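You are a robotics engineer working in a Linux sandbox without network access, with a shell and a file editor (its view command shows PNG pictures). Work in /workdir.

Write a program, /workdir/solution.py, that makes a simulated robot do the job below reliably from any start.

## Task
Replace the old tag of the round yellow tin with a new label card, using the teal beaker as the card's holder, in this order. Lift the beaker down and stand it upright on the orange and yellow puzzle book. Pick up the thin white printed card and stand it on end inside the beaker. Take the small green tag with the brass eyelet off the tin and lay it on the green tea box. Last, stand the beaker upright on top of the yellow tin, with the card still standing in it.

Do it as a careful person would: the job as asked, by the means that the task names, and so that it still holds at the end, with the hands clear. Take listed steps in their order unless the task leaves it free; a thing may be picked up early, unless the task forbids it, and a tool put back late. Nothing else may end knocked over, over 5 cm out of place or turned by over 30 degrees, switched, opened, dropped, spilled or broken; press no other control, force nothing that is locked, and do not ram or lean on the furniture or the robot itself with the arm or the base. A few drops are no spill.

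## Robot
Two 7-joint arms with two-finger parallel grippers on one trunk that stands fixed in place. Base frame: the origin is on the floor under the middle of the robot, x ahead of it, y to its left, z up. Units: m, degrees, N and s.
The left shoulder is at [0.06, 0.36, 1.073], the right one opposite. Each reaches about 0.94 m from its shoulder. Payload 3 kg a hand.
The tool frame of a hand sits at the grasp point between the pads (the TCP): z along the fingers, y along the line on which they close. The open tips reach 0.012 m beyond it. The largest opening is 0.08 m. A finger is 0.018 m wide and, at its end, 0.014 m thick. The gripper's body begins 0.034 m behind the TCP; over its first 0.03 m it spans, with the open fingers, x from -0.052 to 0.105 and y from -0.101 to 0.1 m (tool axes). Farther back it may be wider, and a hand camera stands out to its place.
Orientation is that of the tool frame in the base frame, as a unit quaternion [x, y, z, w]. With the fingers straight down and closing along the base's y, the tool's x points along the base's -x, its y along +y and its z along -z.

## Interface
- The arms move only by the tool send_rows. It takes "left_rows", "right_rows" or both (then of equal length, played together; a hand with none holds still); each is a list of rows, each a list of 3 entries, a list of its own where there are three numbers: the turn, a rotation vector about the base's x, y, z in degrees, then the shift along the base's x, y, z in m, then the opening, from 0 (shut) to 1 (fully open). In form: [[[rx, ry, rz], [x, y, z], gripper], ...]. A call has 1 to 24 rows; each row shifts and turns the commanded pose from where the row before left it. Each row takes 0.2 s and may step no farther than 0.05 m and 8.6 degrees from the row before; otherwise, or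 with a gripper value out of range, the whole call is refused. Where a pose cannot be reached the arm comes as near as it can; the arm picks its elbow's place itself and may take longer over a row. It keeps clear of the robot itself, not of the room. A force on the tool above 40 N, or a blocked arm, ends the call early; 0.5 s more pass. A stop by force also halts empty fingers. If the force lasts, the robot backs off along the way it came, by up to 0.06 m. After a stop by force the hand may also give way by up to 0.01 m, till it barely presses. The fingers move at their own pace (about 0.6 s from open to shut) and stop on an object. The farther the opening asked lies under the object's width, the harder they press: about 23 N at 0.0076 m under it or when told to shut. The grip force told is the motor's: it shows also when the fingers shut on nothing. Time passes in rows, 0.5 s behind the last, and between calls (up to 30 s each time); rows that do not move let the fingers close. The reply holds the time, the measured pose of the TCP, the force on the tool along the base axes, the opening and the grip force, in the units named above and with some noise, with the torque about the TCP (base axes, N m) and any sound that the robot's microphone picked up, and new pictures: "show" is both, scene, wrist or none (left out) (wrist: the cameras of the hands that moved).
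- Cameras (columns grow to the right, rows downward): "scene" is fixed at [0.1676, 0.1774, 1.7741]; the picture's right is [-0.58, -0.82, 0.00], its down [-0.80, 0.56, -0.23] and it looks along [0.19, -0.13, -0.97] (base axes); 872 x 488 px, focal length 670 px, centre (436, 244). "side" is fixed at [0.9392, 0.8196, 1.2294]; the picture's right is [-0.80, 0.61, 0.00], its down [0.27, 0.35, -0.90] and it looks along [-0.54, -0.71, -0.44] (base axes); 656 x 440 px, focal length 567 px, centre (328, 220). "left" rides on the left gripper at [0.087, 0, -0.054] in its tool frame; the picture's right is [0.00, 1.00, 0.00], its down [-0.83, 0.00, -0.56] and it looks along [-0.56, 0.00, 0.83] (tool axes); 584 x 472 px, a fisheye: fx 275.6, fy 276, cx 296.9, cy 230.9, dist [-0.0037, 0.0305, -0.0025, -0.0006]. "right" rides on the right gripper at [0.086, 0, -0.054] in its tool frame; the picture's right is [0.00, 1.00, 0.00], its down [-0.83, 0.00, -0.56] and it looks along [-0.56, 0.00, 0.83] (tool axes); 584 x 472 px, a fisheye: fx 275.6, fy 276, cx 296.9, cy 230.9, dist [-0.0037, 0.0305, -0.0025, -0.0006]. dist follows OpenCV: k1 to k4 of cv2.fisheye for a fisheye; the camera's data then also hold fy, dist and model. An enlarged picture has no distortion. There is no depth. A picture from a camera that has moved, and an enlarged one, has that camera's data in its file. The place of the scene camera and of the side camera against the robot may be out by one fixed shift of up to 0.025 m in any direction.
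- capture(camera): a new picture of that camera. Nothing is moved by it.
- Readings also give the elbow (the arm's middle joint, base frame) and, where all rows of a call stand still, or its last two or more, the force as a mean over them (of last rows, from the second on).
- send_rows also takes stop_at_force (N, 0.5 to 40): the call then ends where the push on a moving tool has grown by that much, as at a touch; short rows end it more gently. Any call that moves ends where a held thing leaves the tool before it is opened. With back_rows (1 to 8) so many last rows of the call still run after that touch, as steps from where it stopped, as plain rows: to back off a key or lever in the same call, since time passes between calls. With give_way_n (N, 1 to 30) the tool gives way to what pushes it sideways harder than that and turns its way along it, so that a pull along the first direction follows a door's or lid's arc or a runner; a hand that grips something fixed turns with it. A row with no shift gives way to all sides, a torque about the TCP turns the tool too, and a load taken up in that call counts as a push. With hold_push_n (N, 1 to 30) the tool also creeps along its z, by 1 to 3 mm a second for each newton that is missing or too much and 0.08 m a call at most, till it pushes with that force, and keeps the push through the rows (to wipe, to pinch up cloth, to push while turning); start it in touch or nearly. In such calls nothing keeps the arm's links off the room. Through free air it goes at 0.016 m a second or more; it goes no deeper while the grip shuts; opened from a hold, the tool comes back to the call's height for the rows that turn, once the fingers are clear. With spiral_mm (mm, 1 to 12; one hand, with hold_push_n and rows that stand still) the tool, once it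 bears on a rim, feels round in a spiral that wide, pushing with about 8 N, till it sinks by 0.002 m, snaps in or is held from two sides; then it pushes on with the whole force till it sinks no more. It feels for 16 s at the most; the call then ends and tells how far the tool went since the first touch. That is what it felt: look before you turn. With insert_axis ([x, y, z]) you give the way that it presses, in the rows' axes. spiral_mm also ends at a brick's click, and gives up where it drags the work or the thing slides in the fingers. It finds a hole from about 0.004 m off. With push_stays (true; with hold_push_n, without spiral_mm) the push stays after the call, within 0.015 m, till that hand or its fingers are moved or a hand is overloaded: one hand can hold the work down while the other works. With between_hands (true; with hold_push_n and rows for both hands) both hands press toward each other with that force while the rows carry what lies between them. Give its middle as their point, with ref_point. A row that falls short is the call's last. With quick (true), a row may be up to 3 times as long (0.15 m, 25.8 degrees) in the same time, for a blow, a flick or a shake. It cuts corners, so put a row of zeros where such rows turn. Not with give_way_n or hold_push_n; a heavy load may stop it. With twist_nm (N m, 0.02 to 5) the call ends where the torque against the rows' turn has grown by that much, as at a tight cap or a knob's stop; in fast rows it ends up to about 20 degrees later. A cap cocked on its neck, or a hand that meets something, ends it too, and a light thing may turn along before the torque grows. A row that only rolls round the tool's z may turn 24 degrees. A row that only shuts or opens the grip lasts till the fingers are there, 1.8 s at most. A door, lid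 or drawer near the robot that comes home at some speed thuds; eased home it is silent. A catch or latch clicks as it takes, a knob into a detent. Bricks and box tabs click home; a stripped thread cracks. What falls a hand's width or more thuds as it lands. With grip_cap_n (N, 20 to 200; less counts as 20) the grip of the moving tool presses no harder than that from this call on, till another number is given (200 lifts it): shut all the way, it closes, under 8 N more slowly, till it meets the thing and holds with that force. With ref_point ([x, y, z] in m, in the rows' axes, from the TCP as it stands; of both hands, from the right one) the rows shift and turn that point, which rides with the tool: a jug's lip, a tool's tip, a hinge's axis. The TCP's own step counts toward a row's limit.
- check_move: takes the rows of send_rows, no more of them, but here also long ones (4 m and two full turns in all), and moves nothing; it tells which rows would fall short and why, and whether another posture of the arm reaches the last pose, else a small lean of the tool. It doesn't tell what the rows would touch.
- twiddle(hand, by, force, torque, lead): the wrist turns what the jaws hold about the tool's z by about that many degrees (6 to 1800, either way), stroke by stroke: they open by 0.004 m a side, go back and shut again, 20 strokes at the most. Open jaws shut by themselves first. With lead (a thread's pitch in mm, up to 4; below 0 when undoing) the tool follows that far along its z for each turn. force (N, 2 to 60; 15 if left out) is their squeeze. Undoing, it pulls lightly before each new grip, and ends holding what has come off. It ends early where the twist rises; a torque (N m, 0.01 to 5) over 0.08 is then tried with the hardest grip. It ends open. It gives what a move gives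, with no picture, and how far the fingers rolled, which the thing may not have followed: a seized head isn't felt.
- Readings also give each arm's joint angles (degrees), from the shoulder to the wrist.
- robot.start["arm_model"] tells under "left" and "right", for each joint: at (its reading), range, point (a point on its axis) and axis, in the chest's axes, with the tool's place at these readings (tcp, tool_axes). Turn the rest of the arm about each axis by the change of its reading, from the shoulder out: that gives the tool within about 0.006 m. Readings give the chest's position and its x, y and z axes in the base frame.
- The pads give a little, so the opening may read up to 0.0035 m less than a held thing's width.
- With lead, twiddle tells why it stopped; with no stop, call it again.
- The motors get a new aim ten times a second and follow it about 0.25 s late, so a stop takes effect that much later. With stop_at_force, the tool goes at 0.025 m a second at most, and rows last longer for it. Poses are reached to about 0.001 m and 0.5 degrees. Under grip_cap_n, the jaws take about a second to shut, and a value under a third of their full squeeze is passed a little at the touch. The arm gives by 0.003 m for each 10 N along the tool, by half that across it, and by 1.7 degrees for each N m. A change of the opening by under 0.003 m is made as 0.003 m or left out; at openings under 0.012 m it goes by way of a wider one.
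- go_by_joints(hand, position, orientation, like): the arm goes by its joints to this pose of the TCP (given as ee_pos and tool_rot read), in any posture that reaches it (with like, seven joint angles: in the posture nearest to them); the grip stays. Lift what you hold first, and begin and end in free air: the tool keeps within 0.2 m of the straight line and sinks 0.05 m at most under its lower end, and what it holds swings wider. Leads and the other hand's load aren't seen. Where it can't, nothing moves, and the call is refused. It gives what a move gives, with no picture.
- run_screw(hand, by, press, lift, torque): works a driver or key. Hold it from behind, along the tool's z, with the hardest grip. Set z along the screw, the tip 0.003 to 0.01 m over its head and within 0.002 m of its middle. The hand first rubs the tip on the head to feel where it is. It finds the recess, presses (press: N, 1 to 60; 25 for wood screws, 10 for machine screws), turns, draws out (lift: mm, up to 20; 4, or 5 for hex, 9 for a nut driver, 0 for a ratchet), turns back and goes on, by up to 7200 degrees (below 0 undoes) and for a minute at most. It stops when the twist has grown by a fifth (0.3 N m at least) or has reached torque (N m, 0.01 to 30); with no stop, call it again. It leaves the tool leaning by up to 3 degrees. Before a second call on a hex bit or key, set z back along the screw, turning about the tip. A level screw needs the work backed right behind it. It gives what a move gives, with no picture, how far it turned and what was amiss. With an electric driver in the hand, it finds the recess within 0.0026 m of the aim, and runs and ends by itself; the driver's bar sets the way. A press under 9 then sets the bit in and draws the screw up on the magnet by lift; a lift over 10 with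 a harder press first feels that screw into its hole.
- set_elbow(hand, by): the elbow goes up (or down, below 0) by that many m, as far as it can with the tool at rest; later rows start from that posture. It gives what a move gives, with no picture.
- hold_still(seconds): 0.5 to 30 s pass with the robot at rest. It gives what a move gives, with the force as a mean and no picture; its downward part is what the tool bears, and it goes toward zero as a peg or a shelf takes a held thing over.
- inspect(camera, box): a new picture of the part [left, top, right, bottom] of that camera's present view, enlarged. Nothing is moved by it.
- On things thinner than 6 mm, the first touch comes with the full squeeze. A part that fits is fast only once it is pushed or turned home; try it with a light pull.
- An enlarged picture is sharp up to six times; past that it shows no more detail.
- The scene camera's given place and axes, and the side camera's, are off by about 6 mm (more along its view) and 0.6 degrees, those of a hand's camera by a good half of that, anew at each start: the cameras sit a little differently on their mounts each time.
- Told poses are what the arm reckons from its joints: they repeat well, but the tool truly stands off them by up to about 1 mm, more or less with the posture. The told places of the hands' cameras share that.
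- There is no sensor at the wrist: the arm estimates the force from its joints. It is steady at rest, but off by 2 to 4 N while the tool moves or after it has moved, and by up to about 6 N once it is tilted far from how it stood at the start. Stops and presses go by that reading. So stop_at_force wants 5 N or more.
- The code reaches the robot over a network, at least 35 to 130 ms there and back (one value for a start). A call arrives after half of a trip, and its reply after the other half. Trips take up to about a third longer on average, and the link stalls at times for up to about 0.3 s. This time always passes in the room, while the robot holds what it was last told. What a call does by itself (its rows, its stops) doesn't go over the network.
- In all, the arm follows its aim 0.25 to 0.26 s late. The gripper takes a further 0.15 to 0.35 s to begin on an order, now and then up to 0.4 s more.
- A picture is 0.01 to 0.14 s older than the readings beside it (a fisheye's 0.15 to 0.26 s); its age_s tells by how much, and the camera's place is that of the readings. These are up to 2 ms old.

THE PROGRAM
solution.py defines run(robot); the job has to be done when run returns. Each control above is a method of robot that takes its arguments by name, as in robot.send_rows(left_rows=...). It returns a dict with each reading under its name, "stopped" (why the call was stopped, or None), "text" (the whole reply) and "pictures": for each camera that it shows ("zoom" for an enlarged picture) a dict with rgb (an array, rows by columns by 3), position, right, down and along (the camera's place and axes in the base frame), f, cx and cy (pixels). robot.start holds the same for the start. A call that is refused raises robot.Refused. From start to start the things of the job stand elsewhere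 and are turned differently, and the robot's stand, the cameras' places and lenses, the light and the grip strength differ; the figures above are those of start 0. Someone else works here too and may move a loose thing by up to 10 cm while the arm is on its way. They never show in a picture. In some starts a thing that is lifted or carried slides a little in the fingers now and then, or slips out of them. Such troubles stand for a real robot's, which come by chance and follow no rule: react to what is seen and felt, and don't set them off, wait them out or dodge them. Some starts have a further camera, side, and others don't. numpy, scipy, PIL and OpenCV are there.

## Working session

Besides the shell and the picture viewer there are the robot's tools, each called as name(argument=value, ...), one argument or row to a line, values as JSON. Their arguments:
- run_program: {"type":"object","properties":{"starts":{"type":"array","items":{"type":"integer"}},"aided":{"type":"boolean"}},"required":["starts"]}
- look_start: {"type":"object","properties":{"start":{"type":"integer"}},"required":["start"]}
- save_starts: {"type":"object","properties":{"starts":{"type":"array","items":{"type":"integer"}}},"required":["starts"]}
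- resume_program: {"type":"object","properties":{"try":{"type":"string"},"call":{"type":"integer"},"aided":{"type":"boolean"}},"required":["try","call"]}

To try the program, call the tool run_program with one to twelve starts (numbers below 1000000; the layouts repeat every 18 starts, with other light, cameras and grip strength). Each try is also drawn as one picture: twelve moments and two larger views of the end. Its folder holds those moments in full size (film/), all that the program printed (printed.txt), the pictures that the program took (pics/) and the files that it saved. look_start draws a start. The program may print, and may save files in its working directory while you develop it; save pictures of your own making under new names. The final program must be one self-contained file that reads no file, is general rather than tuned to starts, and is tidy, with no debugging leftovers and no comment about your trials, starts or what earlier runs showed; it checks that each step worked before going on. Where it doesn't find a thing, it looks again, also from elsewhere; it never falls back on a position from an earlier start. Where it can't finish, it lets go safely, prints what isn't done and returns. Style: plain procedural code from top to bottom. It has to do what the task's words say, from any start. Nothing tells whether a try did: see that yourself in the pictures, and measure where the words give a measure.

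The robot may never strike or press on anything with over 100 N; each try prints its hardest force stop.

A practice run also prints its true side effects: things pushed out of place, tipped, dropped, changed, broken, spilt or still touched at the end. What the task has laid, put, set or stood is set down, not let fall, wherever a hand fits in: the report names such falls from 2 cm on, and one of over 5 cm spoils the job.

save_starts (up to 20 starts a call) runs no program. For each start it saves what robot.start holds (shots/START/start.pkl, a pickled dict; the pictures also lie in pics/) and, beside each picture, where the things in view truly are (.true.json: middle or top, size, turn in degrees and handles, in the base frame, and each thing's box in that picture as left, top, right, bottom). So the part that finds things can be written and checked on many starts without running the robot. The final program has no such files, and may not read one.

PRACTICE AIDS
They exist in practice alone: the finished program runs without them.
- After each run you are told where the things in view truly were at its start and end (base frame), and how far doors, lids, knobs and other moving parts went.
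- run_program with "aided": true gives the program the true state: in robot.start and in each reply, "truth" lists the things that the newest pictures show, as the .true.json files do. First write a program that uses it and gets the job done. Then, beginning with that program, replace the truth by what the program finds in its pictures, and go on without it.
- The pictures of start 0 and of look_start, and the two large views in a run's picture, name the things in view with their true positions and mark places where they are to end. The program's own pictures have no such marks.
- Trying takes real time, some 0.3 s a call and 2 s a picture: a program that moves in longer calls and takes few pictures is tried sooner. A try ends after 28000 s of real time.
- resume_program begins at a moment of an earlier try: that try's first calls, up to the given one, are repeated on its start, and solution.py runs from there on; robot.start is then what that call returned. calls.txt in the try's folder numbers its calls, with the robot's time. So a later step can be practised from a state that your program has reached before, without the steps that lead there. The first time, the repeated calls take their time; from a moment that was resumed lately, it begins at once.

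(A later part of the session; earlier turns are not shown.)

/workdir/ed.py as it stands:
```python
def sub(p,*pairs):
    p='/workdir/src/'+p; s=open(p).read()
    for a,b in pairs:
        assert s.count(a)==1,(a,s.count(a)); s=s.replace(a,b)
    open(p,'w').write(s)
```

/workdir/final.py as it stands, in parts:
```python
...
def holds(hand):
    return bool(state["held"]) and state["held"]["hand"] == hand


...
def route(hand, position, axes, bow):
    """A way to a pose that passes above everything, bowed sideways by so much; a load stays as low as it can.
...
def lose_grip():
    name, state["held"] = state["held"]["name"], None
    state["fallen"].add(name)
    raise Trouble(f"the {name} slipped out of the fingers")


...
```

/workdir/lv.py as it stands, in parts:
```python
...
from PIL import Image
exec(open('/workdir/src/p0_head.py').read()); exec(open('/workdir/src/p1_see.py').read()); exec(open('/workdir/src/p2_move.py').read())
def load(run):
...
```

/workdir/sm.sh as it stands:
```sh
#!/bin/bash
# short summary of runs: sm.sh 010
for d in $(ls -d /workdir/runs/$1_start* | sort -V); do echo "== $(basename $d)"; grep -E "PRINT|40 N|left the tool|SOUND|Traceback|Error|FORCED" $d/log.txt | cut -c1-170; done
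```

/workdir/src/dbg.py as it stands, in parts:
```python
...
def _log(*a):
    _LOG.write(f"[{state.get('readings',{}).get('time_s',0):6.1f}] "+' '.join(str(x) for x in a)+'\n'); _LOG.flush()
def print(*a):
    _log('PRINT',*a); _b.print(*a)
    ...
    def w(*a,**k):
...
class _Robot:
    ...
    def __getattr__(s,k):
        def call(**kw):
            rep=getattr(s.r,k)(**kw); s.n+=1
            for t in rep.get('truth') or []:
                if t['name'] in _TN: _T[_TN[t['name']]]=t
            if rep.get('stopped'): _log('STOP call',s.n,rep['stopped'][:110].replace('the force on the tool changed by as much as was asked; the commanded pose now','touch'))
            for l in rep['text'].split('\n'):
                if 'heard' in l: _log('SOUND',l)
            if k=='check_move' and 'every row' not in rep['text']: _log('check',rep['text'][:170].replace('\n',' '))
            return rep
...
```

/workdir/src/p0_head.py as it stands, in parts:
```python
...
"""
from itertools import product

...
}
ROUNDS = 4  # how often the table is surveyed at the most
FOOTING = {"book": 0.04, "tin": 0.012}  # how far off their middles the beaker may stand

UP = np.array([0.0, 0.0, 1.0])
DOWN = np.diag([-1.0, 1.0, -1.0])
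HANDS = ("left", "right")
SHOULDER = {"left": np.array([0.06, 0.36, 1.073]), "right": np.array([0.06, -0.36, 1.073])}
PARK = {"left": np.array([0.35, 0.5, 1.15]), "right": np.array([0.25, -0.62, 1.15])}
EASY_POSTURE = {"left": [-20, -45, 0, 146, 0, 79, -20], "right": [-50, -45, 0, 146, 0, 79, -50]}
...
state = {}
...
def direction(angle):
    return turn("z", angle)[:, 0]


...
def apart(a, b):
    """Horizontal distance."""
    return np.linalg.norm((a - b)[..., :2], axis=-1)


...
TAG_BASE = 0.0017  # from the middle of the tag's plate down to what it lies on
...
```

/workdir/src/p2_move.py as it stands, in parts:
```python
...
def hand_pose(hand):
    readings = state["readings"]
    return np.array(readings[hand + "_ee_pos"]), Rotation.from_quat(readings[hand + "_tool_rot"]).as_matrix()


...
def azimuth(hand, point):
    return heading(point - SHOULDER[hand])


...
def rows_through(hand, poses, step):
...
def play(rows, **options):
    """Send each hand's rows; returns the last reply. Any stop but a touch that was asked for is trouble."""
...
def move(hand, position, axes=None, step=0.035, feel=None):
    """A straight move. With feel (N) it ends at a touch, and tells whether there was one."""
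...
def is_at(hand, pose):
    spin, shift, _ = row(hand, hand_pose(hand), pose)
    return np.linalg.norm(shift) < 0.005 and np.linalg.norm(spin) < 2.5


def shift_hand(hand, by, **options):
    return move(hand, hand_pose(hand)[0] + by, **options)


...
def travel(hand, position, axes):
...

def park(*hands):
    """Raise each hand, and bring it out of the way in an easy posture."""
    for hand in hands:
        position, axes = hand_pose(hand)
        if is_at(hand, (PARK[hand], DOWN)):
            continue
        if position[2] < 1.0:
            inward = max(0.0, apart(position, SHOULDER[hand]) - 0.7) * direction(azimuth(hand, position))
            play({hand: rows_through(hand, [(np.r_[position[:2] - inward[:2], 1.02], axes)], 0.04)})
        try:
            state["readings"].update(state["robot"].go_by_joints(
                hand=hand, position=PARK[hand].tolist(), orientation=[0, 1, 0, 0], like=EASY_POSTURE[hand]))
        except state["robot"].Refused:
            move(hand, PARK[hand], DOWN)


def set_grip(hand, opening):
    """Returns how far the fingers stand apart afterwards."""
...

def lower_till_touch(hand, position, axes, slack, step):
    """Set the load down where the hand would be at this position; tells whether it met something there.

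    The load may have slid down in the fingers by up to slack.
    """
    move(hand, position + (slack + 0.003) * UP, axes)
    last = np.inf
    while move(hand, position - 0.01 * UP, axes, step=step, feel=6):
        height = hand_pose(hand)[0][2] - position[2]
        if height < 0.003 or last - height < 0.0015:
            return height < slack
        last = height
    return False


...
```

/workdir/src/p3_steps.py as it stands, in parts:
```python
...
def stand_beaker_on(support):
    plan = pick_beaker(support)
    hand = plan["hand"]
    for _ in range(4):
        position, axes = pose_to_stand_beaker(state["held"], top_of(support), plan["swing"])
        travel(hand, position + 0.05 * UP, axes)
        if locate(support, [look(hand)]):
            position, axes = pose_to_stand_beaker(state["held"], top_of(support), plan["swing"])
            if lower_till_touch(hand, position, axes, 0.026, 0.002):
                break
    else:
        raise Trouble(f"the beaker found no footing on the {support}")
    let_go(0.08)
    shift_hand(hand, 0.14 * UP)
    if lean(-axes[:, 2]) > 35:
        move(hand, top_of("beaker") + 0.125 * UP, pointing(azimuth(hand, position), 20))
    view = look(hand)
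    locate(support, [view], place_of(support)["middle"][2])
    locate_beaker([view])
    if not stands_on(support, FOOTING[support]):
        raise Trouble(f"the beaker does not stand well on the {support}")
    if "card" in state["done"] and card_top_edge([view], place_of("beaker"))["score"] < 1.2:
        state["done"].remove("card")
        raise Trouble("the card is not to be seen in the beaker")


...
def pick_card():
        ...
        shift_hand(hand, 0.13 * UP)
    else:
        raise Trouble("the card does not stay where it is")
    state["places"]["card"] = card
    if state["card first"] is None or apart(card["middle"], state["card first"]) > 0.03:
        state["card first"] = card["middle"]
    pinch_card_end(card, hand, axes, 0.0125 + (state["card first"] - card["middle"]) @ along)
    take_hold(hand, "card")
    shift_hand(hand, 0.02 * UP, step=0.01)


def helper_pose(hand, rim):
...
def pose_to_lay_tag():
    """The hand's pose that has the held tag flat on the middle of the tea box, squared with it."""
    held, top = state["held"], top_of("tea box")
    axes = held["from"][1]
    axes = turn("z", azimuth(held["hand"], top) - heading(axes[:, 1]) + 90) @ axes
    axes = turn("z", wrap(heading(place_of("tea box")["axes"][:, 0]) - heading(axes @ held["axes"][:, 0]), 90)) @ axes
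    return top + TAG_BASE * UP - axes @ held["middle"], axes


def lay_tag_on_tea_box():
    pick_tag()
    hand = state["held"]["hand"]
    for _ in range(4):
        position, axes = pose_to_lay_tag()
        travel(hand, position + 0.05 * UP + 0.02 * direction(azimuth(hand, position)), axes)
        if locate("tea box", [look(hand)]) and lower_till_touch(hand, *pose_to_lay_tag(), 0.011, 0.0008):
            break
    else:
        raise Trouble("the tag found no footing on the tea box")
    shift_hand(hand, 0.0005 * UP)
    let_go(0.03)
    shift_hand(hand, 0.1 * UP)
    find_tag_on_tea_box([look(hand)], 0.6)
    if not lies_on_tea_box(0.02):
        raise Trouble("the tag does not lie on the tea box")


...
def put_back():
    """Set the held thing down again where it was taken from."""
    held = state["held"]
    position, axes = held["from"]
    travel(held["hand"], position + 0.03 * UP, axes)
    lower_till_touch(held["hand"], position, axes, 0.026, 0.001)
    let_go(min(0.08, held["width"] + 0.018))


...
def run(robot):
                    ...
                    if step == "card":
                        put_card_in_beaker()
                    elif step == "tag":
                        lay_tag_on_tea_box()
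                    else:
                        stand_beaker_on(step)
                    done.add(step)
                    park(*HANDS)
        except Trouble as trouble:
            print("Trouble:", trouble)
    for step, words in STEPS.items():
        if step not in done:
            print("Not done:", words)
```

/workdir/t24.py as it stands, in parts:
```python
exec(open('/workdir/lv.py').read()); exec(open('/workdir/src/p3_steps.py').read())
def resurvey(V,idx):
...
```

resume_program(
  try="011_start17",
  call=63,
)

```text
start 17: the program ran to its end; ended at 141 s after 1 calls; force stops 0; side effects: none; picture: runs/013_start17/film.png
truly, at the start (base frame, m): picnic beaker middle [0.48, 0.345, 0.755], turned -90.0 degrees; puzzle book middle [0.373, -0.324, 0.634], turned -82.0 degrees; code card middle [0.53, 0.125, 0.76], turned -90.0 degrees; tarp tab with an open eyelet middle [0.745, 0.151, 0.687], turned -90.0 degrees; tea box middle [0.48, 0.345, 0.667], turned -90.0 degrees; mint tin middle [0.745, 0.151, 0.655], turned -90.0 degrees; snack packet middle [0.456, -0.155, 0.64], turned -65.0 degrees; candles box middle [0.53, 0.125, 0.695], turned -90.0 degrees; speaker key middle [0.762, -0.066, 0.716], slid to -0.0 (shut 0.0, open 0.003); fan rotor middle [0.821, -0.319, 0.996], turned to 0.0 degrees (shut 0.0, open 360.0); card box middle [0.294, 0.043, 0.662], turned -115.0 degrees; cordless fan middle [0.822, -0.314, 0.867], turned -98.0 degrees; leather handbag middle [0.612, -0.343, 0.717], turned -140.0 degrees; portable speaker middle [0.762, -0.066, 0.672], turned -98.0 degrees
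truly, at the end (base frame, m): picnic beaker middle [0.374, -0.326, 0.688], turned -153.0 degrees; puzzle book middle [0.373, -0.324, 0.634], turned -82.0 degrees; code card middle [0.373, -0.326, 0.693], turned -179.0 degrees; tarp tab with an open eyelet middle [0.745, 0.151, 0.687], turned -90.0 degrees; tea box middle [0.48, 0.345, 0.667], turned -90.0 degrees; mint tin middle [0.745, 0.151, 0.655], turned -90.0 degrees
truly, parts that move: speaker key slides from 0 (shut) to 3 (open) mm: -0 at the start, -0 to -0 on the way, -0 at the end; fan rotor turns from 0 (shut) to 360 (open) degrees: 0 at the start, 0 to 0 on the way, 0 at the end; fan speed key slides from 0 (shut) to 3 (open) mm: -0 at the start, -0 to -0 on the way, -0 at the end
[0.3726, -0.3259, 0.8879] [-0.215, 0.977, 0.0, 0.005] [-39.6, 11.3, 50.8, 140.4, 163.7, -32.8, -180.5] [0.188, -0.3832, 1.373] [0.3504, 0.499, 1.15]
OK [0.25, -0.62, 1.15] [-50, -45, 0, 146, 0, 79, -50] [-49.3, -43.7, -3.5, 145.9, -2.6, 77.8, -51.3] [0.2497, -0.6205, 1.1503] None
```

```bash
cd /workdir && cat > solution.py <<'E'
import numpy as np
def run(robot):
    s=robot.start
    p=s['right_ee_pos']
    r=robot.send_rows(right_rows=[[[0,0,0],[0,0,(1.02-p[2])/4],0.1]]*4)
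    print(r['stopped'],r['right_ee_pos'],r['right_joint angles'],r['left_ee_pos'])
    for k in range(3):
      for pos,like in (([0.25,-0.62,1.15],[-50, -45, 0, 146, 0, 79, -50]),([0.25,-0.62,1.15],None),([0.4,-0.45,1.05],[-20, -45, 0, 146, 0, 79, -20]),([0.4,-0.35,1.15],[0, -45, 0, 146, 0, 79, 0])):
        try:
            r=robot.go_by_joints(hand='right',position=pos,orientation=[0,1,0,0],**({'like':like} if like else {}))
            print('OK',pos,like,r['right_joint angles'],r['right_ee_pos'],r['stopped']); return
        except robot.Refused as e: print('REF',pos,like,e)
E
cat runs/011_start17/printed.txt; ls runs/011_start17; head -c 600 runs/011_start17/calls.txt
```

```text
Trouble: the right hand cannot reach [ 0.25 -0.62  1.15]
Trouble: the right hand cannot reach [ 0.366 -0.342  0.98 ]
Trouble: the right hand cannot reach [ 0.368 -0.342  0.989]
Trouble: the right hand cannot reach [ 0.369 -0.342  0.991]
Not done: lay the tag on the tea box
Not done: stand the beaker on the tin
calls.txt
film
film.png
log.txt
pics
printed.txt
solution.py
views.pkl
1 1.5 s go_by_joints
2 4.6 s go_by_joints
3 8.2 s send_rows
4 9.4 s send_rows
5 11.6 s send_rows
6 12.8 s send_rows
7 16.1 s send_rows
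8 17.3 s send_rows
9 19.3 s go_by_joints
10 20.8 s go_by_joints
11 42.1 s check_move
12 42.9 s send_rows
13 45.2 s send_rows
14 46.0 s send_rows
15 47.2 s send_rows
16 48.7 s send_rows
17 50.0 s send_rows
18 50.9 s send_rows
19 53.5 s send_rows
20 55.0 s send_rows
21 55.9 s send_rows
22 61.3 s send_rows
23 62.5 s send_rows
24 63.8 s send_rows
25 65.0 s send_rows
26 69.0 s send_rows
27 70.1 s send_rows
28 71.5 s send_rows
29 72.7 s send_rows
30 74.6 s send_rows
```

resume_program(
  try="011_start17",
  call=62,
)

```text
start 17: the program ran to its end; ended at 141 s after 2 calls; force stops 0; side effects: none; picture: runs/014_start17/film.png
truly, at the start (base frame, m): picnic beaker middle [0.48, 0.345, 0.755], turned -90.0 degrees; puzzle book middle [0.373, -0.324, 0.634], turned -82.0 degrees; code card middle [0.53, 0.125, 0.76], turned -90.0 degrees; tarp tab with an open eyelet middle [0.745, 0.151, 0.687], turned -90.0 degrees; tea box middle [0.48, 0.345, 0.667], turned -90.0 degrees; mint tin middle [0.745, 0.151, 0.655], turned -90.0 degrees; snack packet middle [0.456, -0.155, 0.64], turned -65.0 degrees; candles box middle [0.53, 0.125, 0.695], turned -90.0 degrees; speaker key middle [0.762, -0.066, 0.716], slid to -0.0 (shut 0.0, open 0.003); fan rotor middle [0.821, -0.319, 0.996], turned to 0.0 degrees (shut 0.0, open 360.0); card box middle [0.294, 0.043, 0.662], turned -115.0 degrees; cordless fan middle [0.822, -0.314, 0.867], turned -98.0 degrees; leather handbag middle [0.612, -0.343, 0.717], turned -140.0 degrees; portable speaker middle [0.762, -0.066, 0.672], turned -98.0 degrees
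truly, at the end (base frame, m): picnic beaker middle [0.374, -0.326, 0.688], turned -153.0 degrees; puzzle book middle [0.373, -0.324, 0.634], turned -82.0 degrees; code card middle [0.373, -0.326, 0.693], turned -179.0 degrees; tarp tab with an open eyelet middle [0.745, 0.151, 0.687], turned -90.0 degrees; tea box middle [0.48, 0.345, 0.667], turned -90.0 degrees; mint tin middle [0.745, 0.151, 0.655], turned -90.0 degrees
truly, parts that move: speaker key slides from 0 (shut) to 3 (open) mm: -0 at the start, -0 to -0 on the way, -0 at the end; fan rotor turns from 0 (shut) to 360 (open) degrees: 0 at the start, 0 to 0 on the way, 0 at the end; fan speed key slides from 0 (shut) to 3 (open) mm: -0 at the start, -0 to -0 on the way, -0 at the end
None [0.3729, -0.3262, 0.8881] [-39.6, 11.3, 50.8, 140.4, 163.8, -32.8, -180.6] [0.3503, 0.4991, 1.1499]
OK [0.25, -0.62, 1.15] [-50, -45, 0, 146, 0, 79, -50] [-49.6, -43.7, -3.4, 146.0, -2.3, 77.8, -51.4] [0.2495, -0.6202, 1.1498] None
```

```bash
cd /workdir && grep -n -B8 -A6 "40 N" runs/010_start3/log.txt | cut -c1-260; grep -h "0.0008, 'feel'" runs/01[01]_start*/log.txt | cut -c1-250
```

```text
105-[ 166.9] set_grip left 0  -> 0.0126  2.7s
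106-[ 166.9] take_hold left tag  -> None  0.0s
107-[ 168.0] move left [0.7437 0.1511 0.7374]  -> False at [0.7437 0.1512 0.7374] q [7, 58, 12, 81, -16, 43, 8] F [-1.4, 0.7, 0.3] o 0.0126 3.4s
108-[ 171.1] travel left [0.4985 0.3398 0.7881] z[-0.  0. -1.]y[0.28 0.96 0.  ]  -> None at [0.4984 0.3396 0.7879] q [-13, 19, 12, 147, -16, 15, -2] F [-1.3, -0.8, -0.8] o 0.0126 11.1s
109-[ 172.3] VIEW 18 left
110-[ 172.3] search tea box top . . None  -> [0.4804 0.3441 0.6657] yaw 90.4 lean 0.0 s 1.00  TRUE err [ 0.4 -0.9 -1.3] 0.1s
111-[ 172.3] locate tea box .  -> True [0.4804 0.3441 0.6657] yaw 90.4 lean 0.0 s 1.00 TRUE err [ 0.4 -0.9 -1.3] 0.1s
112-[ 173.4] move left [0.48   0.3437 0.7336] z[-0.  0. -1.]y[0.29 0.96 0.  ]  -> False at [0.4801 0.3441 0.7341] q [-7, 28, 4, 147, -22, 6, 2] F [-1.6, 0.6, 0.9] o 0.0126 2.9s
113:[ 173.4] STOP call 78 stopped in row 21 (left hand): the force on the tool passed its limit at 40 N (the readings are from after the
114-[ 178.1] move left [0.48   0.3437 0.7096] z[-0.  0. -1.]y[0.29 0.96 0.  ] {'step': 0.0008, 'feel': 6} -> True at [0.4801 0.3439 0.7218] q [-6, 30, 3, 146, -22, 5, 3] F [-0.3, 0.8, 3.6] o 0.0126 11.5s
115-[ 178.1] lower_till_touch left [0.48   0.3437 0.7196] z[-0.  0. -1.]y[0.29 0.96 0.  ] 0.011 0.0008  -> True  14.4s
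116-[ 178.9] move left [0.4801 0.3439 0.7223]  -> False at [0.4801 0.3438 0.7219] q [-6, 30, 3, 146, -22, 5, 3] F [-1.0, 0.6, 4.3] o 0.0126 2.7s
117-[ 180.2] set_grip left 0.03  -> 0.0296  2.8s
118-[ 180.2] let_go 0.03  -> None  2.8s
119-[ 181.4] move left [0.48   0.3438 0.8218]  -> False at [0.4804 0.3438 0.8217] q [-18, 11, 18, 152, -11, 18, -7] F [-1.2, 0.7, 0.4] o 0.0296 2.5s
[ 273.6] move left [0.4803 0.344  0.7097] z[-0.  0. -1.]y[0.3  0.95 0.  ] {'step': 0.0008, 'feel': 6} -> True at [0.4809 0.3434 0.722 ] q [-5, 30, 3, 146, -22, 4, 2] F [-0.5, -0.4, 2.5] o 0.0127 13.3s
[ 168.7] move left [0.4795 0.3453 0.7107] z[ 0. -0. -1.]y[ 0.53  0.85 -0.  ] {'step': 0.0008, 'feel': 6} -> True at [0.4796 0.3444 0.7225] q [-6, 30, 4, 146, -24, 4, -12] F [-0.7, 0.5, 0.9] o 0.0129 12.2s
[ 164.2] move left [0.5306 0.3945 0.7106] z[ 0.  0. -1.]y[0.22 0.98 0.  ] {'step': 0.0008, 'feel': 6} -> True at [0.531  0.3948 0.7226] q [-13, 33, 6, 137, -18, 10, -3] F [1.4, -2.2, 2.6] o 0.013 11.7s
[ 178.1] move left [0.48   0.3437 0.7096] z[-0.  0. -1.]y[0.29 0.96 0.  ] {'step': 0.0008, 'feel': 6} -> True at [0.4801 0.3439 0.7218] q [-6, 30, 3, 146, -22, 5, 3] F [-0.3, 0.8, 3.6] o 0.0126 11.5s
[ 170.9] move left [0.4807 0.3454 0.7105] z[ 0.  0. -1.]y[0.53 0.85 0.  ] {'step': 0.0008, 'feel': 6} -> True at [0.4815 0.3457 0.7222] q [-6, 30, 3, 146, -24, 5, -11] F [-0.1, 0.3, 2.1] o 0.0128 11.9s
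[ 175.8] move left [0.4805 0.2954 0.7127] z[-0.  0. -1.]y[ 0.35  0.94 -0.  ] {'step': 0.0008, 'feel': 6} -> True at [0.4806 0.2952 0.7252] q [-2, 30, 5, 145, -26, 6, 8] F [-0.9, -0.1, 3.4] o 0.0125 11.0s
[ 166.3] move left [0.4807 0.3464 0.71  ] z[-0. -0. -1.]y[ 0.29  0.96 -0.  ] {'step': 0.0008, 'feel': 6} -> True at [0.4808 0.3462 0.7222] q [-7, 30, 4, 146, -24, 5, 3] F [-0.1, 0.1, 5.4] o 0.0126 13.0s
[ 163.2] move left [0.5293 0.3952 0.7103] z[-0.  0. -1.]y[ 0.21  0.98 -0.  ] {'step': 0.0008, 'feel': 6} -> True at [0.5295 0.3952 0.7217] q [-13, 33, 6, 138, -18, 10, -3] F [-1.0, 3.3, 2.7] o 0.013 13.7s
[ 176.5] move left [0.4804 0.2966 0.7118] z[ 0.  0. -1.]y[0.58 0.81 0.  ] {'step': 0.0008, 'feel': 6} -> True at [0.4807 0.2964 0.723 ] q [-1, 30, 5, 145, -26, 5, -7] F [0.9, 0.7, 1.6] o 0.0128 10.8s
[ 168.2] move left [0.4804 0.3441 0.7105] z[ 0.  0. -1.]y[0.03 1.   0.  ] {'step': 0.0008, 'feel': 6} -> True at [0.4806 0.3438 0.7222] q [-6, 30, 4, 146, -23, 4, 18] F [-0.4, -1.7, 2.5] o 0.013 14.1s
[ 170.9] move left [0.4788 0.3457 0.7099] z[ 0.  0. -1.]y[0.53 0.85 0.  ] {'step': 0.0008, 'feel': 6} -> True at [0.4799 0.3453 0.7221] q [-6, 30, 4, 146, -23, 4, -12] F [-2.4, 0.3, 3.8] o 0.0128 12.7s
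```

```bash
cd /workdir && cat > solution.py <<'E'
import numpy as np
def run(robot):
    s=robot.start
    print(s['left_ee_pos'],s['left_wrist_force'])
    r=robot.send_rows(left_rows=[[[0,0,0],[0,0,-0.002],0]]*5)
    for k in range(14):
        r=robot.send_rows(left_rows=[[[0,0,0],[0,0,-0.0006],0]])
        print(k,r['left_ee_pos'],r['left_wrist_force'],r['left_moment'],r['left_opening'],r['stopped'])
        if r['stopped']: print(r['text'][:1500]); break
E
```

```text
(no output)
```

resume_program(
  try="010_start3",
  call=77,
)

```text
start 3: the program ran to its end; ended at 184 s after 11 calls; force stops 1, the hardest at 40 N; side effects: tarp tab is still touched; picture: runs/015_start3/film.png
truly, at the start (base frame, m): picnic beaker middle [0.48, 0.345, 0.755], turned -90.0 degrees; puzzle book middle [0.373, -0.324, 0.634], turned -82.0 degrees; code card middle [0.53, 0.125, 0.76], turned -90.0 degrees; tarp tab with an open eyelet middle [0.745, 0.151, 0.687], turned -90.0 degrees; tea box middle [0.48, 0.345, 0.667], turned -90.0 degrees; mint tin middle [0.745, 0.151, 0.655], turned -90.0 degrees; candles box middle [0.53, 0.125, 0.695], turned -90.0 degrees; snack packet middle [0.456, -0.155, 0.64], turned -65.0 degrees; fan rotor middle [0.821, -0.319, 0.996], turned to 0.0 degrees (shut 0.0, open 360.0); speaker key middle [0.762, -0.065, 0.716], slid to -0.0 (shut 0.0, open 0.003); card box middle [0.294, 0.043, 0.662], turned -115.0 degrees; cordless fan middle [0.822, -0.313, 0.867], turned -98.0 degrees
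truly, at the end (base frame, m): picnic beaker middle [0.373, -0.327, 0.688], turned -154.0 degrees; puzzle book middle [0.373, -0.324, 0.634], turned -82.0 degrees; code card middle [0.371, -0.327, 0.693], turned -173.0 degrees; tarp tab with an open eyelet middle [0.481, 0.343, 0.712], turned -90.0 degrees; tea box middle [0.481, 0.344, 0.667], turned -90.0 degrees; mint tin middle [0.745, 0.151, 0.655], turned -90.0 degrees; candles box middle [0.53, 0.125, 0.695], turned -90.0 degrees; low bamboo table middle [0.58, 0.045, 0.316], turned -90.0 degrees; card box middle [0.294, 0.043, 0.662], turned -115.0 degrees
truly, parts that move: fan rotor turns from 0 (shut) to 360 (open) degrees: 0 at the start, 0 to 0 on the way, 0 at the end; speaker key slides from 0 (shut) to 3 (open) mm: -0 at the start, -0 to -0 on the way, -0 at the end; fan speed key slides from 0 (shut) to 3 (open) mm: -0 at the start, -0 to -0 on the way, -0 at the end
[0.48, 0.344, 0.7342] [-1.6, 0.6, 0.9]
0 [0.4804, 0.3443, 0.7238] [-0.8, 1.7, 0.7] [-0.19, 0.06, 0.18] 0.0126 None
1 [0.4796, 0.3441, 0.7229] [-1.1, 0.4, 1.0] [0.01, 0.05, 0.15] 0.0126 None
2 [0.4797, 0.3438, 0.7223] [-2.1, 0.4, 4.5] [-0.05, 0.02, 0.13] 0.0128 None
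3 [0.4796, 0.3439, 0.7223] [-0.9, 0.3, 0.7] [-0.01, 0.05, 0.15] 0.0128 None
4 [0.48, 0.3439, 0.7223] [-2.2, 0.6, 6.3] [0.07, 0.12, 0.15] 0.0126 None
5 [0.4798, 0.3437, 0.7222] [-2.6, 0.4, 9.8] [-0.04, 0.21, 0.14] 0.0126 None
6 [0.4795, 0.3437, 0.7222] [-3.5, -0.4, 11.3] [-0.06, 0.22, 0.12] 0.0126 None
7 [0.4798, 0.3439, 0.7209] [-1.3, 0.3, 5.2] [-0.06, 0.02, 0.14] 0.0126 None
8 [0.48, 0.344, 0.721] [-1.1, 1.0, 8.1] [-0.06, 0.04, 0.08] 0.0126 None
9 [0.4796, 0.344, 0.7217] [-0.1, 0.8, 3.0] [0.0, 0.16, 0.02] 0.0126 stopped in row 1 (left hand): the force on the tool passed its limit at 40 N (the readings are from after the stop); the commanded pose is now the measured one
time_s: 183.8
left_ee_pos: [0.4796, 0.344, 0.7217]
left_tool_rot: [0.144, 0.99, 0.001, -0.002]
left_wrist_force: [-0.1, 0.8, 3.0]
left_moment: [0.0, 0.16, 0.02]
left_opening: 0.0126
left_grip_force: 41.3
left_joint angles: [-5.6, 29.8, 3.2, 146.2, -22.3, 4.5, 2.8]
left_elbow: [0.288, 0.3779, 1.3059]
right_ee_pos: [0.2498, -0.6201, 1.1498]
right_tool_rot: [0.001, 1.0, 0.0, 0.0]
right_wrist_force: [-1.1, -0.7, 0.2]
right_moment: [0.13, -0.19, -0.03]
right_opening: 0.0075
right_grip_force: 0.1
right_joint angles: [-49.3, -43.8, -3.5, 146.1, -2.5, 77.7, -51.2]
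right_elbow: [-0.048, -0.2421, 1.3579]
left joints allow a turn about the tool's z of: [250.0, -180.0]
chest position: [-0.0002, 0.0002, 1.0729]
chest axes: [[1.0, 0.0, 0.0001], [0.0, 1.0, 0.0], [-0.0001, 0.0, 1.0]]
stops so far: 1, the hardest at 40 N
stopped in row 1 (left hand): the force on the tool passed its limit at 40 N (the readings are from after the stop); the commanded pose is now the measured one
```

```bash
cd /workdir && python - <<'E'
from ed import sub
sub('p2_move.py',
('''def park(*hands):
    """Raise each hand, and bring it out of the way in an easy posture."""
    for hand in hands:
        position, axes = hand_pose(hand)
        if is_at(hand, (PARK[hand], DOWN)):
            continue
        if position[2] < 1.0:
            inward = max(0.0, apart(position, SHOULDER[hand]) - 0.7) * direction(azimuth(hand, position))
            play({hand: rows_through(hand, [(np.r_[position[:2] - inward[:2], 1.02], axes)], 0.04)})
        try:
            state["readings"].update(state["robot"].go_by_joints(
                hand=hand, position=PARK[hand].tolist(), orientation=[0, 1, 0, 0], like=EASY_POSTURE[hand]))
        except state["robot"].Refused:
            move(hand, PARK[hand], DOWN)
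''','''def park(*hands):
    """Raise each hand, and bring it out of the way in an easy posture."""
    for hand in hands:
        for share in (0.0, 0.25, 0.5, 1.0):
            position, axes = hand_pose(hand)
            if is_at(hand, (PARK[hand], DOWN)):
                break
            inward = max(0.0, apart(position, SHOULDER[hand]) - 0.7) * direction(azimuth(hand, position))
            above = np.r_[position[:2] - inward[:2], max(position[2], 1.02)]
            if share or position[2] < 1.0:
                play({hand: rows_through(hand, [(above, axes), (above + share * (PARK[hand] - above), axes)], 0.04)})
            with suppress(state["robot"].Refused):
                state["readings"].update(state["robot"].go_by_joints(
                    hand=hand, position=PARK[hand].tolist(), orientation=[0, 1, 0, 0], like=EASY_POSTURE[hand]))
        if not is_at(hand, (PARK[hand], DOWN)):
            move(hand, PARK[hand], DOWN)
'''),
('''def lower_till_touch(hand, position, axes, slack, step):
    """Set the load down where the hand would be at this position; tells whether it met something there.

    The load may have slid down in the fingers by up to slack.
    """
    move(hand, position + (slack + 0.003) * UP, axes)
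    last = np.inf
    while move(hand, position - 0.01 * UP, axes, step=step, feel=6):
        height = hand_pose(hand)[0][2] - position[2]
        if height < 0.003 or last - height < 0.0015:
            return height < slack
        last = height
    return False
''','''def set_down(hand, position, axes):
    """Lower the load to where the hand would be at this position; tells whether it has come to rest there."""
    slack, beyond, step = LANDING[state["held"]["name"]]
    move(hand, position + (slack + 0.003) * UP, axes)
    last = np.inf
    while move(hand, position - beyond * UP, axes, step=step, feel=6):
        height = hand_pose(hand)[0][2] - position[2]
        if height < 0.003 or last - height < 0.0015:
            break
        last = height
    return -0.007 < hand_pose(hand)[0][2] - position[2] < slack
'''))
sub('p0_head.py',
('from itertools import product','from contextlib import suppress\nfrom itertools import product'),
('ROUNDS = 4 ','ROUNDS = 9 '),
('''may stand
''','''may stand
# To set a thing down: how far it may have slid in the fingers, how far beyond its place to feel for it, and by what steps.
LANDING = {"beaker": (0.026, 0.01, 0.002), "card": (0.004, 0.0, 0.001), "tag": (0.011, 0.0, 0.0008)}
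'''))
sub('p3_steps.py',
('lower_till_touch(hand, position, axes, 0.026, 0.002)','set_down(hand, position, axes)'),
('lower_till_touch(hand, *pose_to_lay_tag(), 0.011, 0.0008)','set_down(hand, *pose_to_lay_tag())'),
('lower_till_touch(held["hand"], position, axes, 0.026, 0.001)','set_down(held["hand"], position, axes)'),
('    shift_hand(hand, 0.0005 * UP)\n',''),
('return top + TAG_BASE * UP - axes','return top + (TAG_BASE + 0.0015) * UP - axes'),
('''    shift_hand(hand, 0.02 * UP, step=0.01)
''','''    shift_hand(hand, 0.02 * UP, step=0.01)
    travel(hand, card["middle"] + 0.13 * UP, plan["above"])
'''),
('except Trouble as trouble','except (Trouble, robot.Refused) as trouble'))
sub('dbg.py',('lower_till_touch','set_down'),
('''            rep=getattr(s.r,k)(**kw); s.n+=1
''','''            try: rep=getattr(s.r,k)(**kw)
            except s.Refused as e: _log('REFUSED',k,str(e)[:300]); raise
            s.n+=1
'''))
E
sed -i 's/FORCED/FORCED|REFUSED/' sm.sh; ./build.sh; grep -h -A3 "step': 0.005, 'feel': 5" runs/010_start*/log.txt | grep "^.*move right" | cut -c1-230 | head -12
```

```text
1180 final.py
[ 233.7] move right [ 0.3732 -0.327   0.7359] z[ 0.  0. -1.]y[-0.41  0.91  0.  ] {'step': 0.005, 'feel': 5} -> False at [ 0.3734 -0.3268  0.736 ] q [-24, 25, 13, 155, -86, 5, 48] F [-1.4, 0.3, 0.2] o 0.0008 17.8s
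[ 236.8] move right [ 0.3733 -0.3272  0.7751] {'step': 0.01} -> False at [ 0.3732 -0.3268  0.7751] q [-34, 15, 25, 163, -61, 7, 27] F [-0.8, 1.0, 0.4] o 0.0073 3.1s
[ 128.7] move right [ 0.3716 -0.3267  0.738 ] z[-0.01 -0.   -1.  ]y[-0.42  0.91  0.  ] {'step': 0.005, 'feel': 5} -> False at [ 0.3713 -0.3269  0.7375] q [-17, 24, 7, 156, -80, 3, 45] F [-0.1, -0.8, 0.9] o 0.0008 17.4s
[ 131.4] move right [ 0.3717 -0.327   0.7776] {'step': 0.01} -> False at [ 0.3719 -0.3268  0.7776] q [-29, 14, 21, 164, -56, 6, 23] F [-0.4, -1.5, 1.2] o 0.0074 3.1s
[ 124.6] move right [ 0.4257 -0.2768  0.7372] z[ 0.01  0.   -1.  ]y[-0.49  0.87 -0.  ] {'step': 0.005, 'feel': 5} -> False at [ 0.426  -0.277   0.7366] q [7, 24, 1, 155, -24, 1, 2] F [-0.2, 0.1, 1.0] o 0.0007 17.5s
[ 127.3] move right [ 0.426  -0.277   0.7767] {'step': 0.01} -> False at [ 0.4254 -0.2765  0.7773] q [-3, 16, 10, 158, -24, 7, 0] F [0.7, -1.5, -0.3] o 0.0075 3.1s
[ 137.3] move right [ 0.3703 -0.3282  0.7366] z[ 0.03  0.01 -1.  ]y[-0.41  0.91  0.  ] {'step': 0.005, 'feel': 5} -> False at [ 0.3698 -0.3281  0.7367] q [16, 26, -24, 158, -70, -12, 40] F [-0.5, 0.3, 1.5] o 0.0007 17.3s
[ 140.7] move right [ 0.37   -0.3279  0.7769] {'step': 0.01} -> False at [ 0.37   -0.3283  0.777 ] q [-20, 13, 11, 165, -57, 1, 23] F [-0.8, 0.9, -0.7] o 0.0075 3.2s
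[ 129.9] move right [ 0.3766 -0.3252  0.7363] z[ 0.  0. -1.]y[-0.42  0.91  0.  ] {'step': 0.005, 'feel': 5} -> False at [ 0.3766 -0.3259  0.7358] q [-7, 24, -2, 156, -77, -1, 43] F [0.5, 2.5, 0.2] o 0.0007 16.2s
[ 132.6] move right [ 0.3765 -0.326   0.7759] {'step': 0.01} -> False at [ 0.3769 -0.3253  0.7766] q [-24, 14, 17, 164, -52, 5, 20] F [0.0, 2.9, 1.0] o 0.0074 3.4s
[ 133.7] move right [ 0.3688 -0.3779  0.7351] z[ 0.01  0.01 -1.  ]y[-0.39  0.92  0.  ] {'step': 0.005, 'feel': 5} -> False at [ 0.3686 -0.3783  0.7342] q [-27, 25, 6, 155, -90, 2, 46] F [0.9, -1.4, 2.4] o 0.0006 18.3s
[ 136.6] move right [ 0.3687 -0.3784  0.7742] {'step': 0.01} -> False at [ 0.3682 -0.378   0.7741] q [-37, 14, 18, 164, -62, 5, 20] F [0.6, -2.2, 0.3] o 0.0074 3.5s
```

View /workdir/runs/011_start3/film.png

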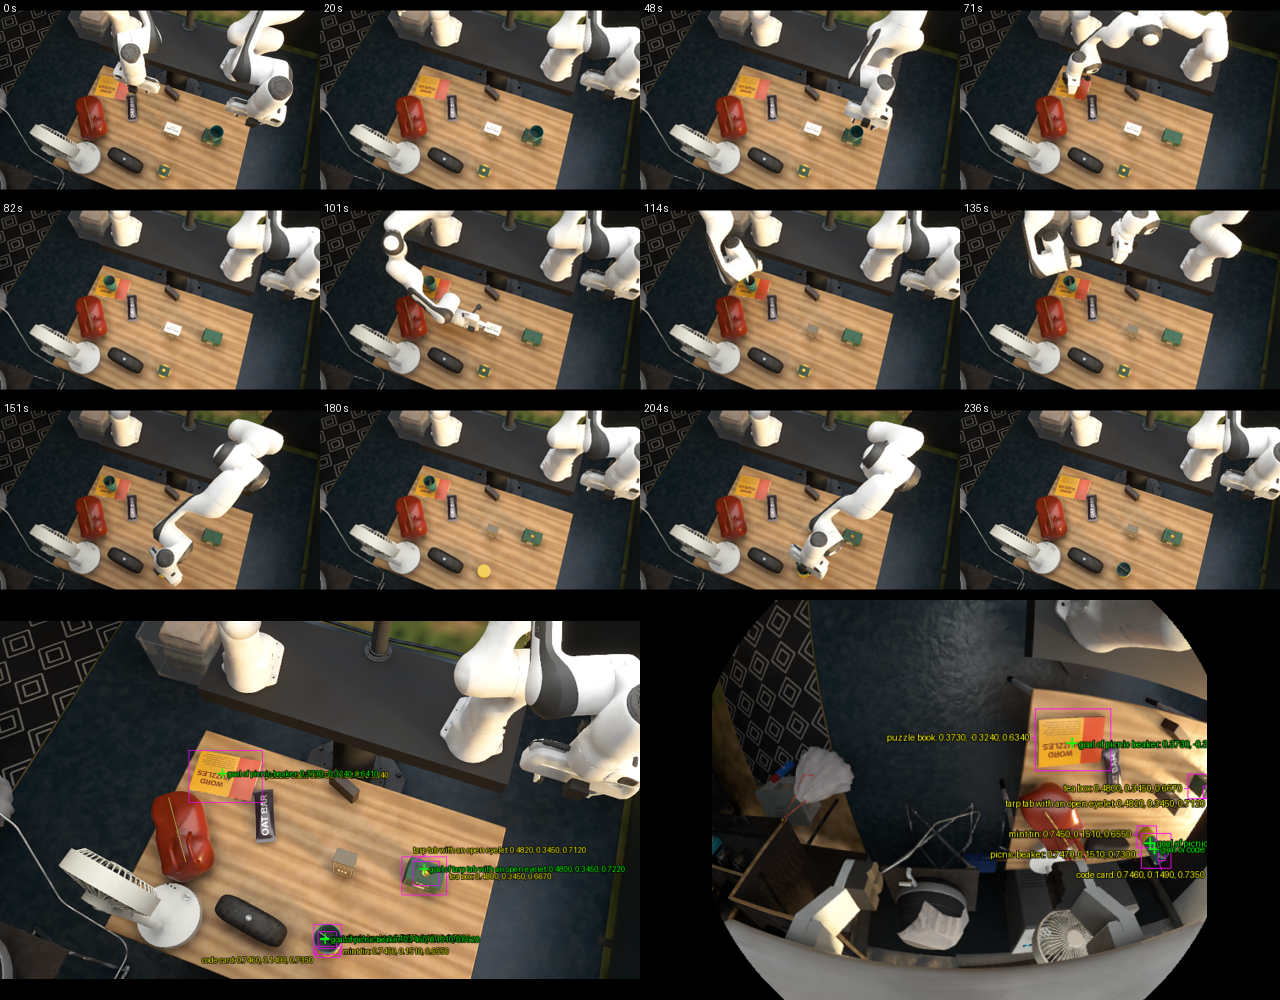

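```bash
cd /workdir && cat >> src/dbg.py <<'E'
# forced drops: FORCE is a list of (thing, number of its long carry, tilt); one entry is picked per start
_FORCE=__FORCE__
_carries={}; _plan={}
_travel=travel
def travel(hand,position,axes):
    if not _plan and _FORCE:
        rng=np.random.default_rng(int(state['robot'].start['pictures']['left']['rgb'].sum())+__SEED__)
        _plan.update(what=_FORCE[rng.integers(len(_FORCE))],share=rng.uniform(0.1,0.9),way=rng.uniform(0,360))
    if _plan and holds(hand) and apart(hand_pose(hand)[0],position)>0.15:
        name=state['held']['name']; _carries[name]=_carries.get(name,0)+1
        if (name,_carries[name])==_plan['what'][:2]:
            share=_plan['what'][3] if len(_plan['what'])>3 else _plan['share']
            _,spots,turns=min((route(hand,position,axes,b) for b in np.linspace(-0.24,0.24,13)),key=lambda w:w[0])
            k=int(share*len(spots)/2)*2
            move(hand,spots[0]); play({hand:rows_through(hand,list(zip(spots[2:k+1:2],turns[2:k+1:2])) or [(spots[0],turns[0])],0.04)})
            if _plan['what'][2]:
                move(hand,spots[k]+0.04*UP); move(hand,spots[k]+0.04*UP,Rotation.from_rotvec(_plan['what'][2]*direction(_plan['way']),degrees=True).as_matrix()@turns[k])
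            step=(spots[min(k+2,len(spots)-1)]-spots[k])*[1,1,0]
            o=min(1,(state['held']['width']+0.01)/0.08)
            state['readings'].update(state['robot'].send_rows(**{hand+'_rows':[[[0,0,0],step.tolist(),o]]*2+[[[0,0,0],[0,0,0],o]]*4}))
            _log('FORCED drop',_plan,'at',np.round(hand_pose(hand)[0],3)); state['grip'][hand]=o
            lose_grip()
    return _travel(hand,position,axes)
E
cat > build.sh <<'E'
#!/bin/bash
# build.sh final | build.sh ["[(thing,carry,tilt[,share]),...]" [seed]]
cd /workdir; cat src/p[0-9]*.py > final.py
if [ "$1" = final ]; then cp final.py solution.py; else cat final.py src/dbg.py | sed "s/__FORCE__/${1:-[]}/; s/__SEED__/${2:-0}/" > solution.py; fi
python -m pyflakes final.py 2>/dev/null; python -c "import ast;ast.parse(open('/workdir/solution.py').read())"; wc -l final.py
E
./build.sh "[('beaker',1,45),('beaker',2,45),('beaker',2,0),('tag',1,0)]" 1
```

```text
1180 final.py
```

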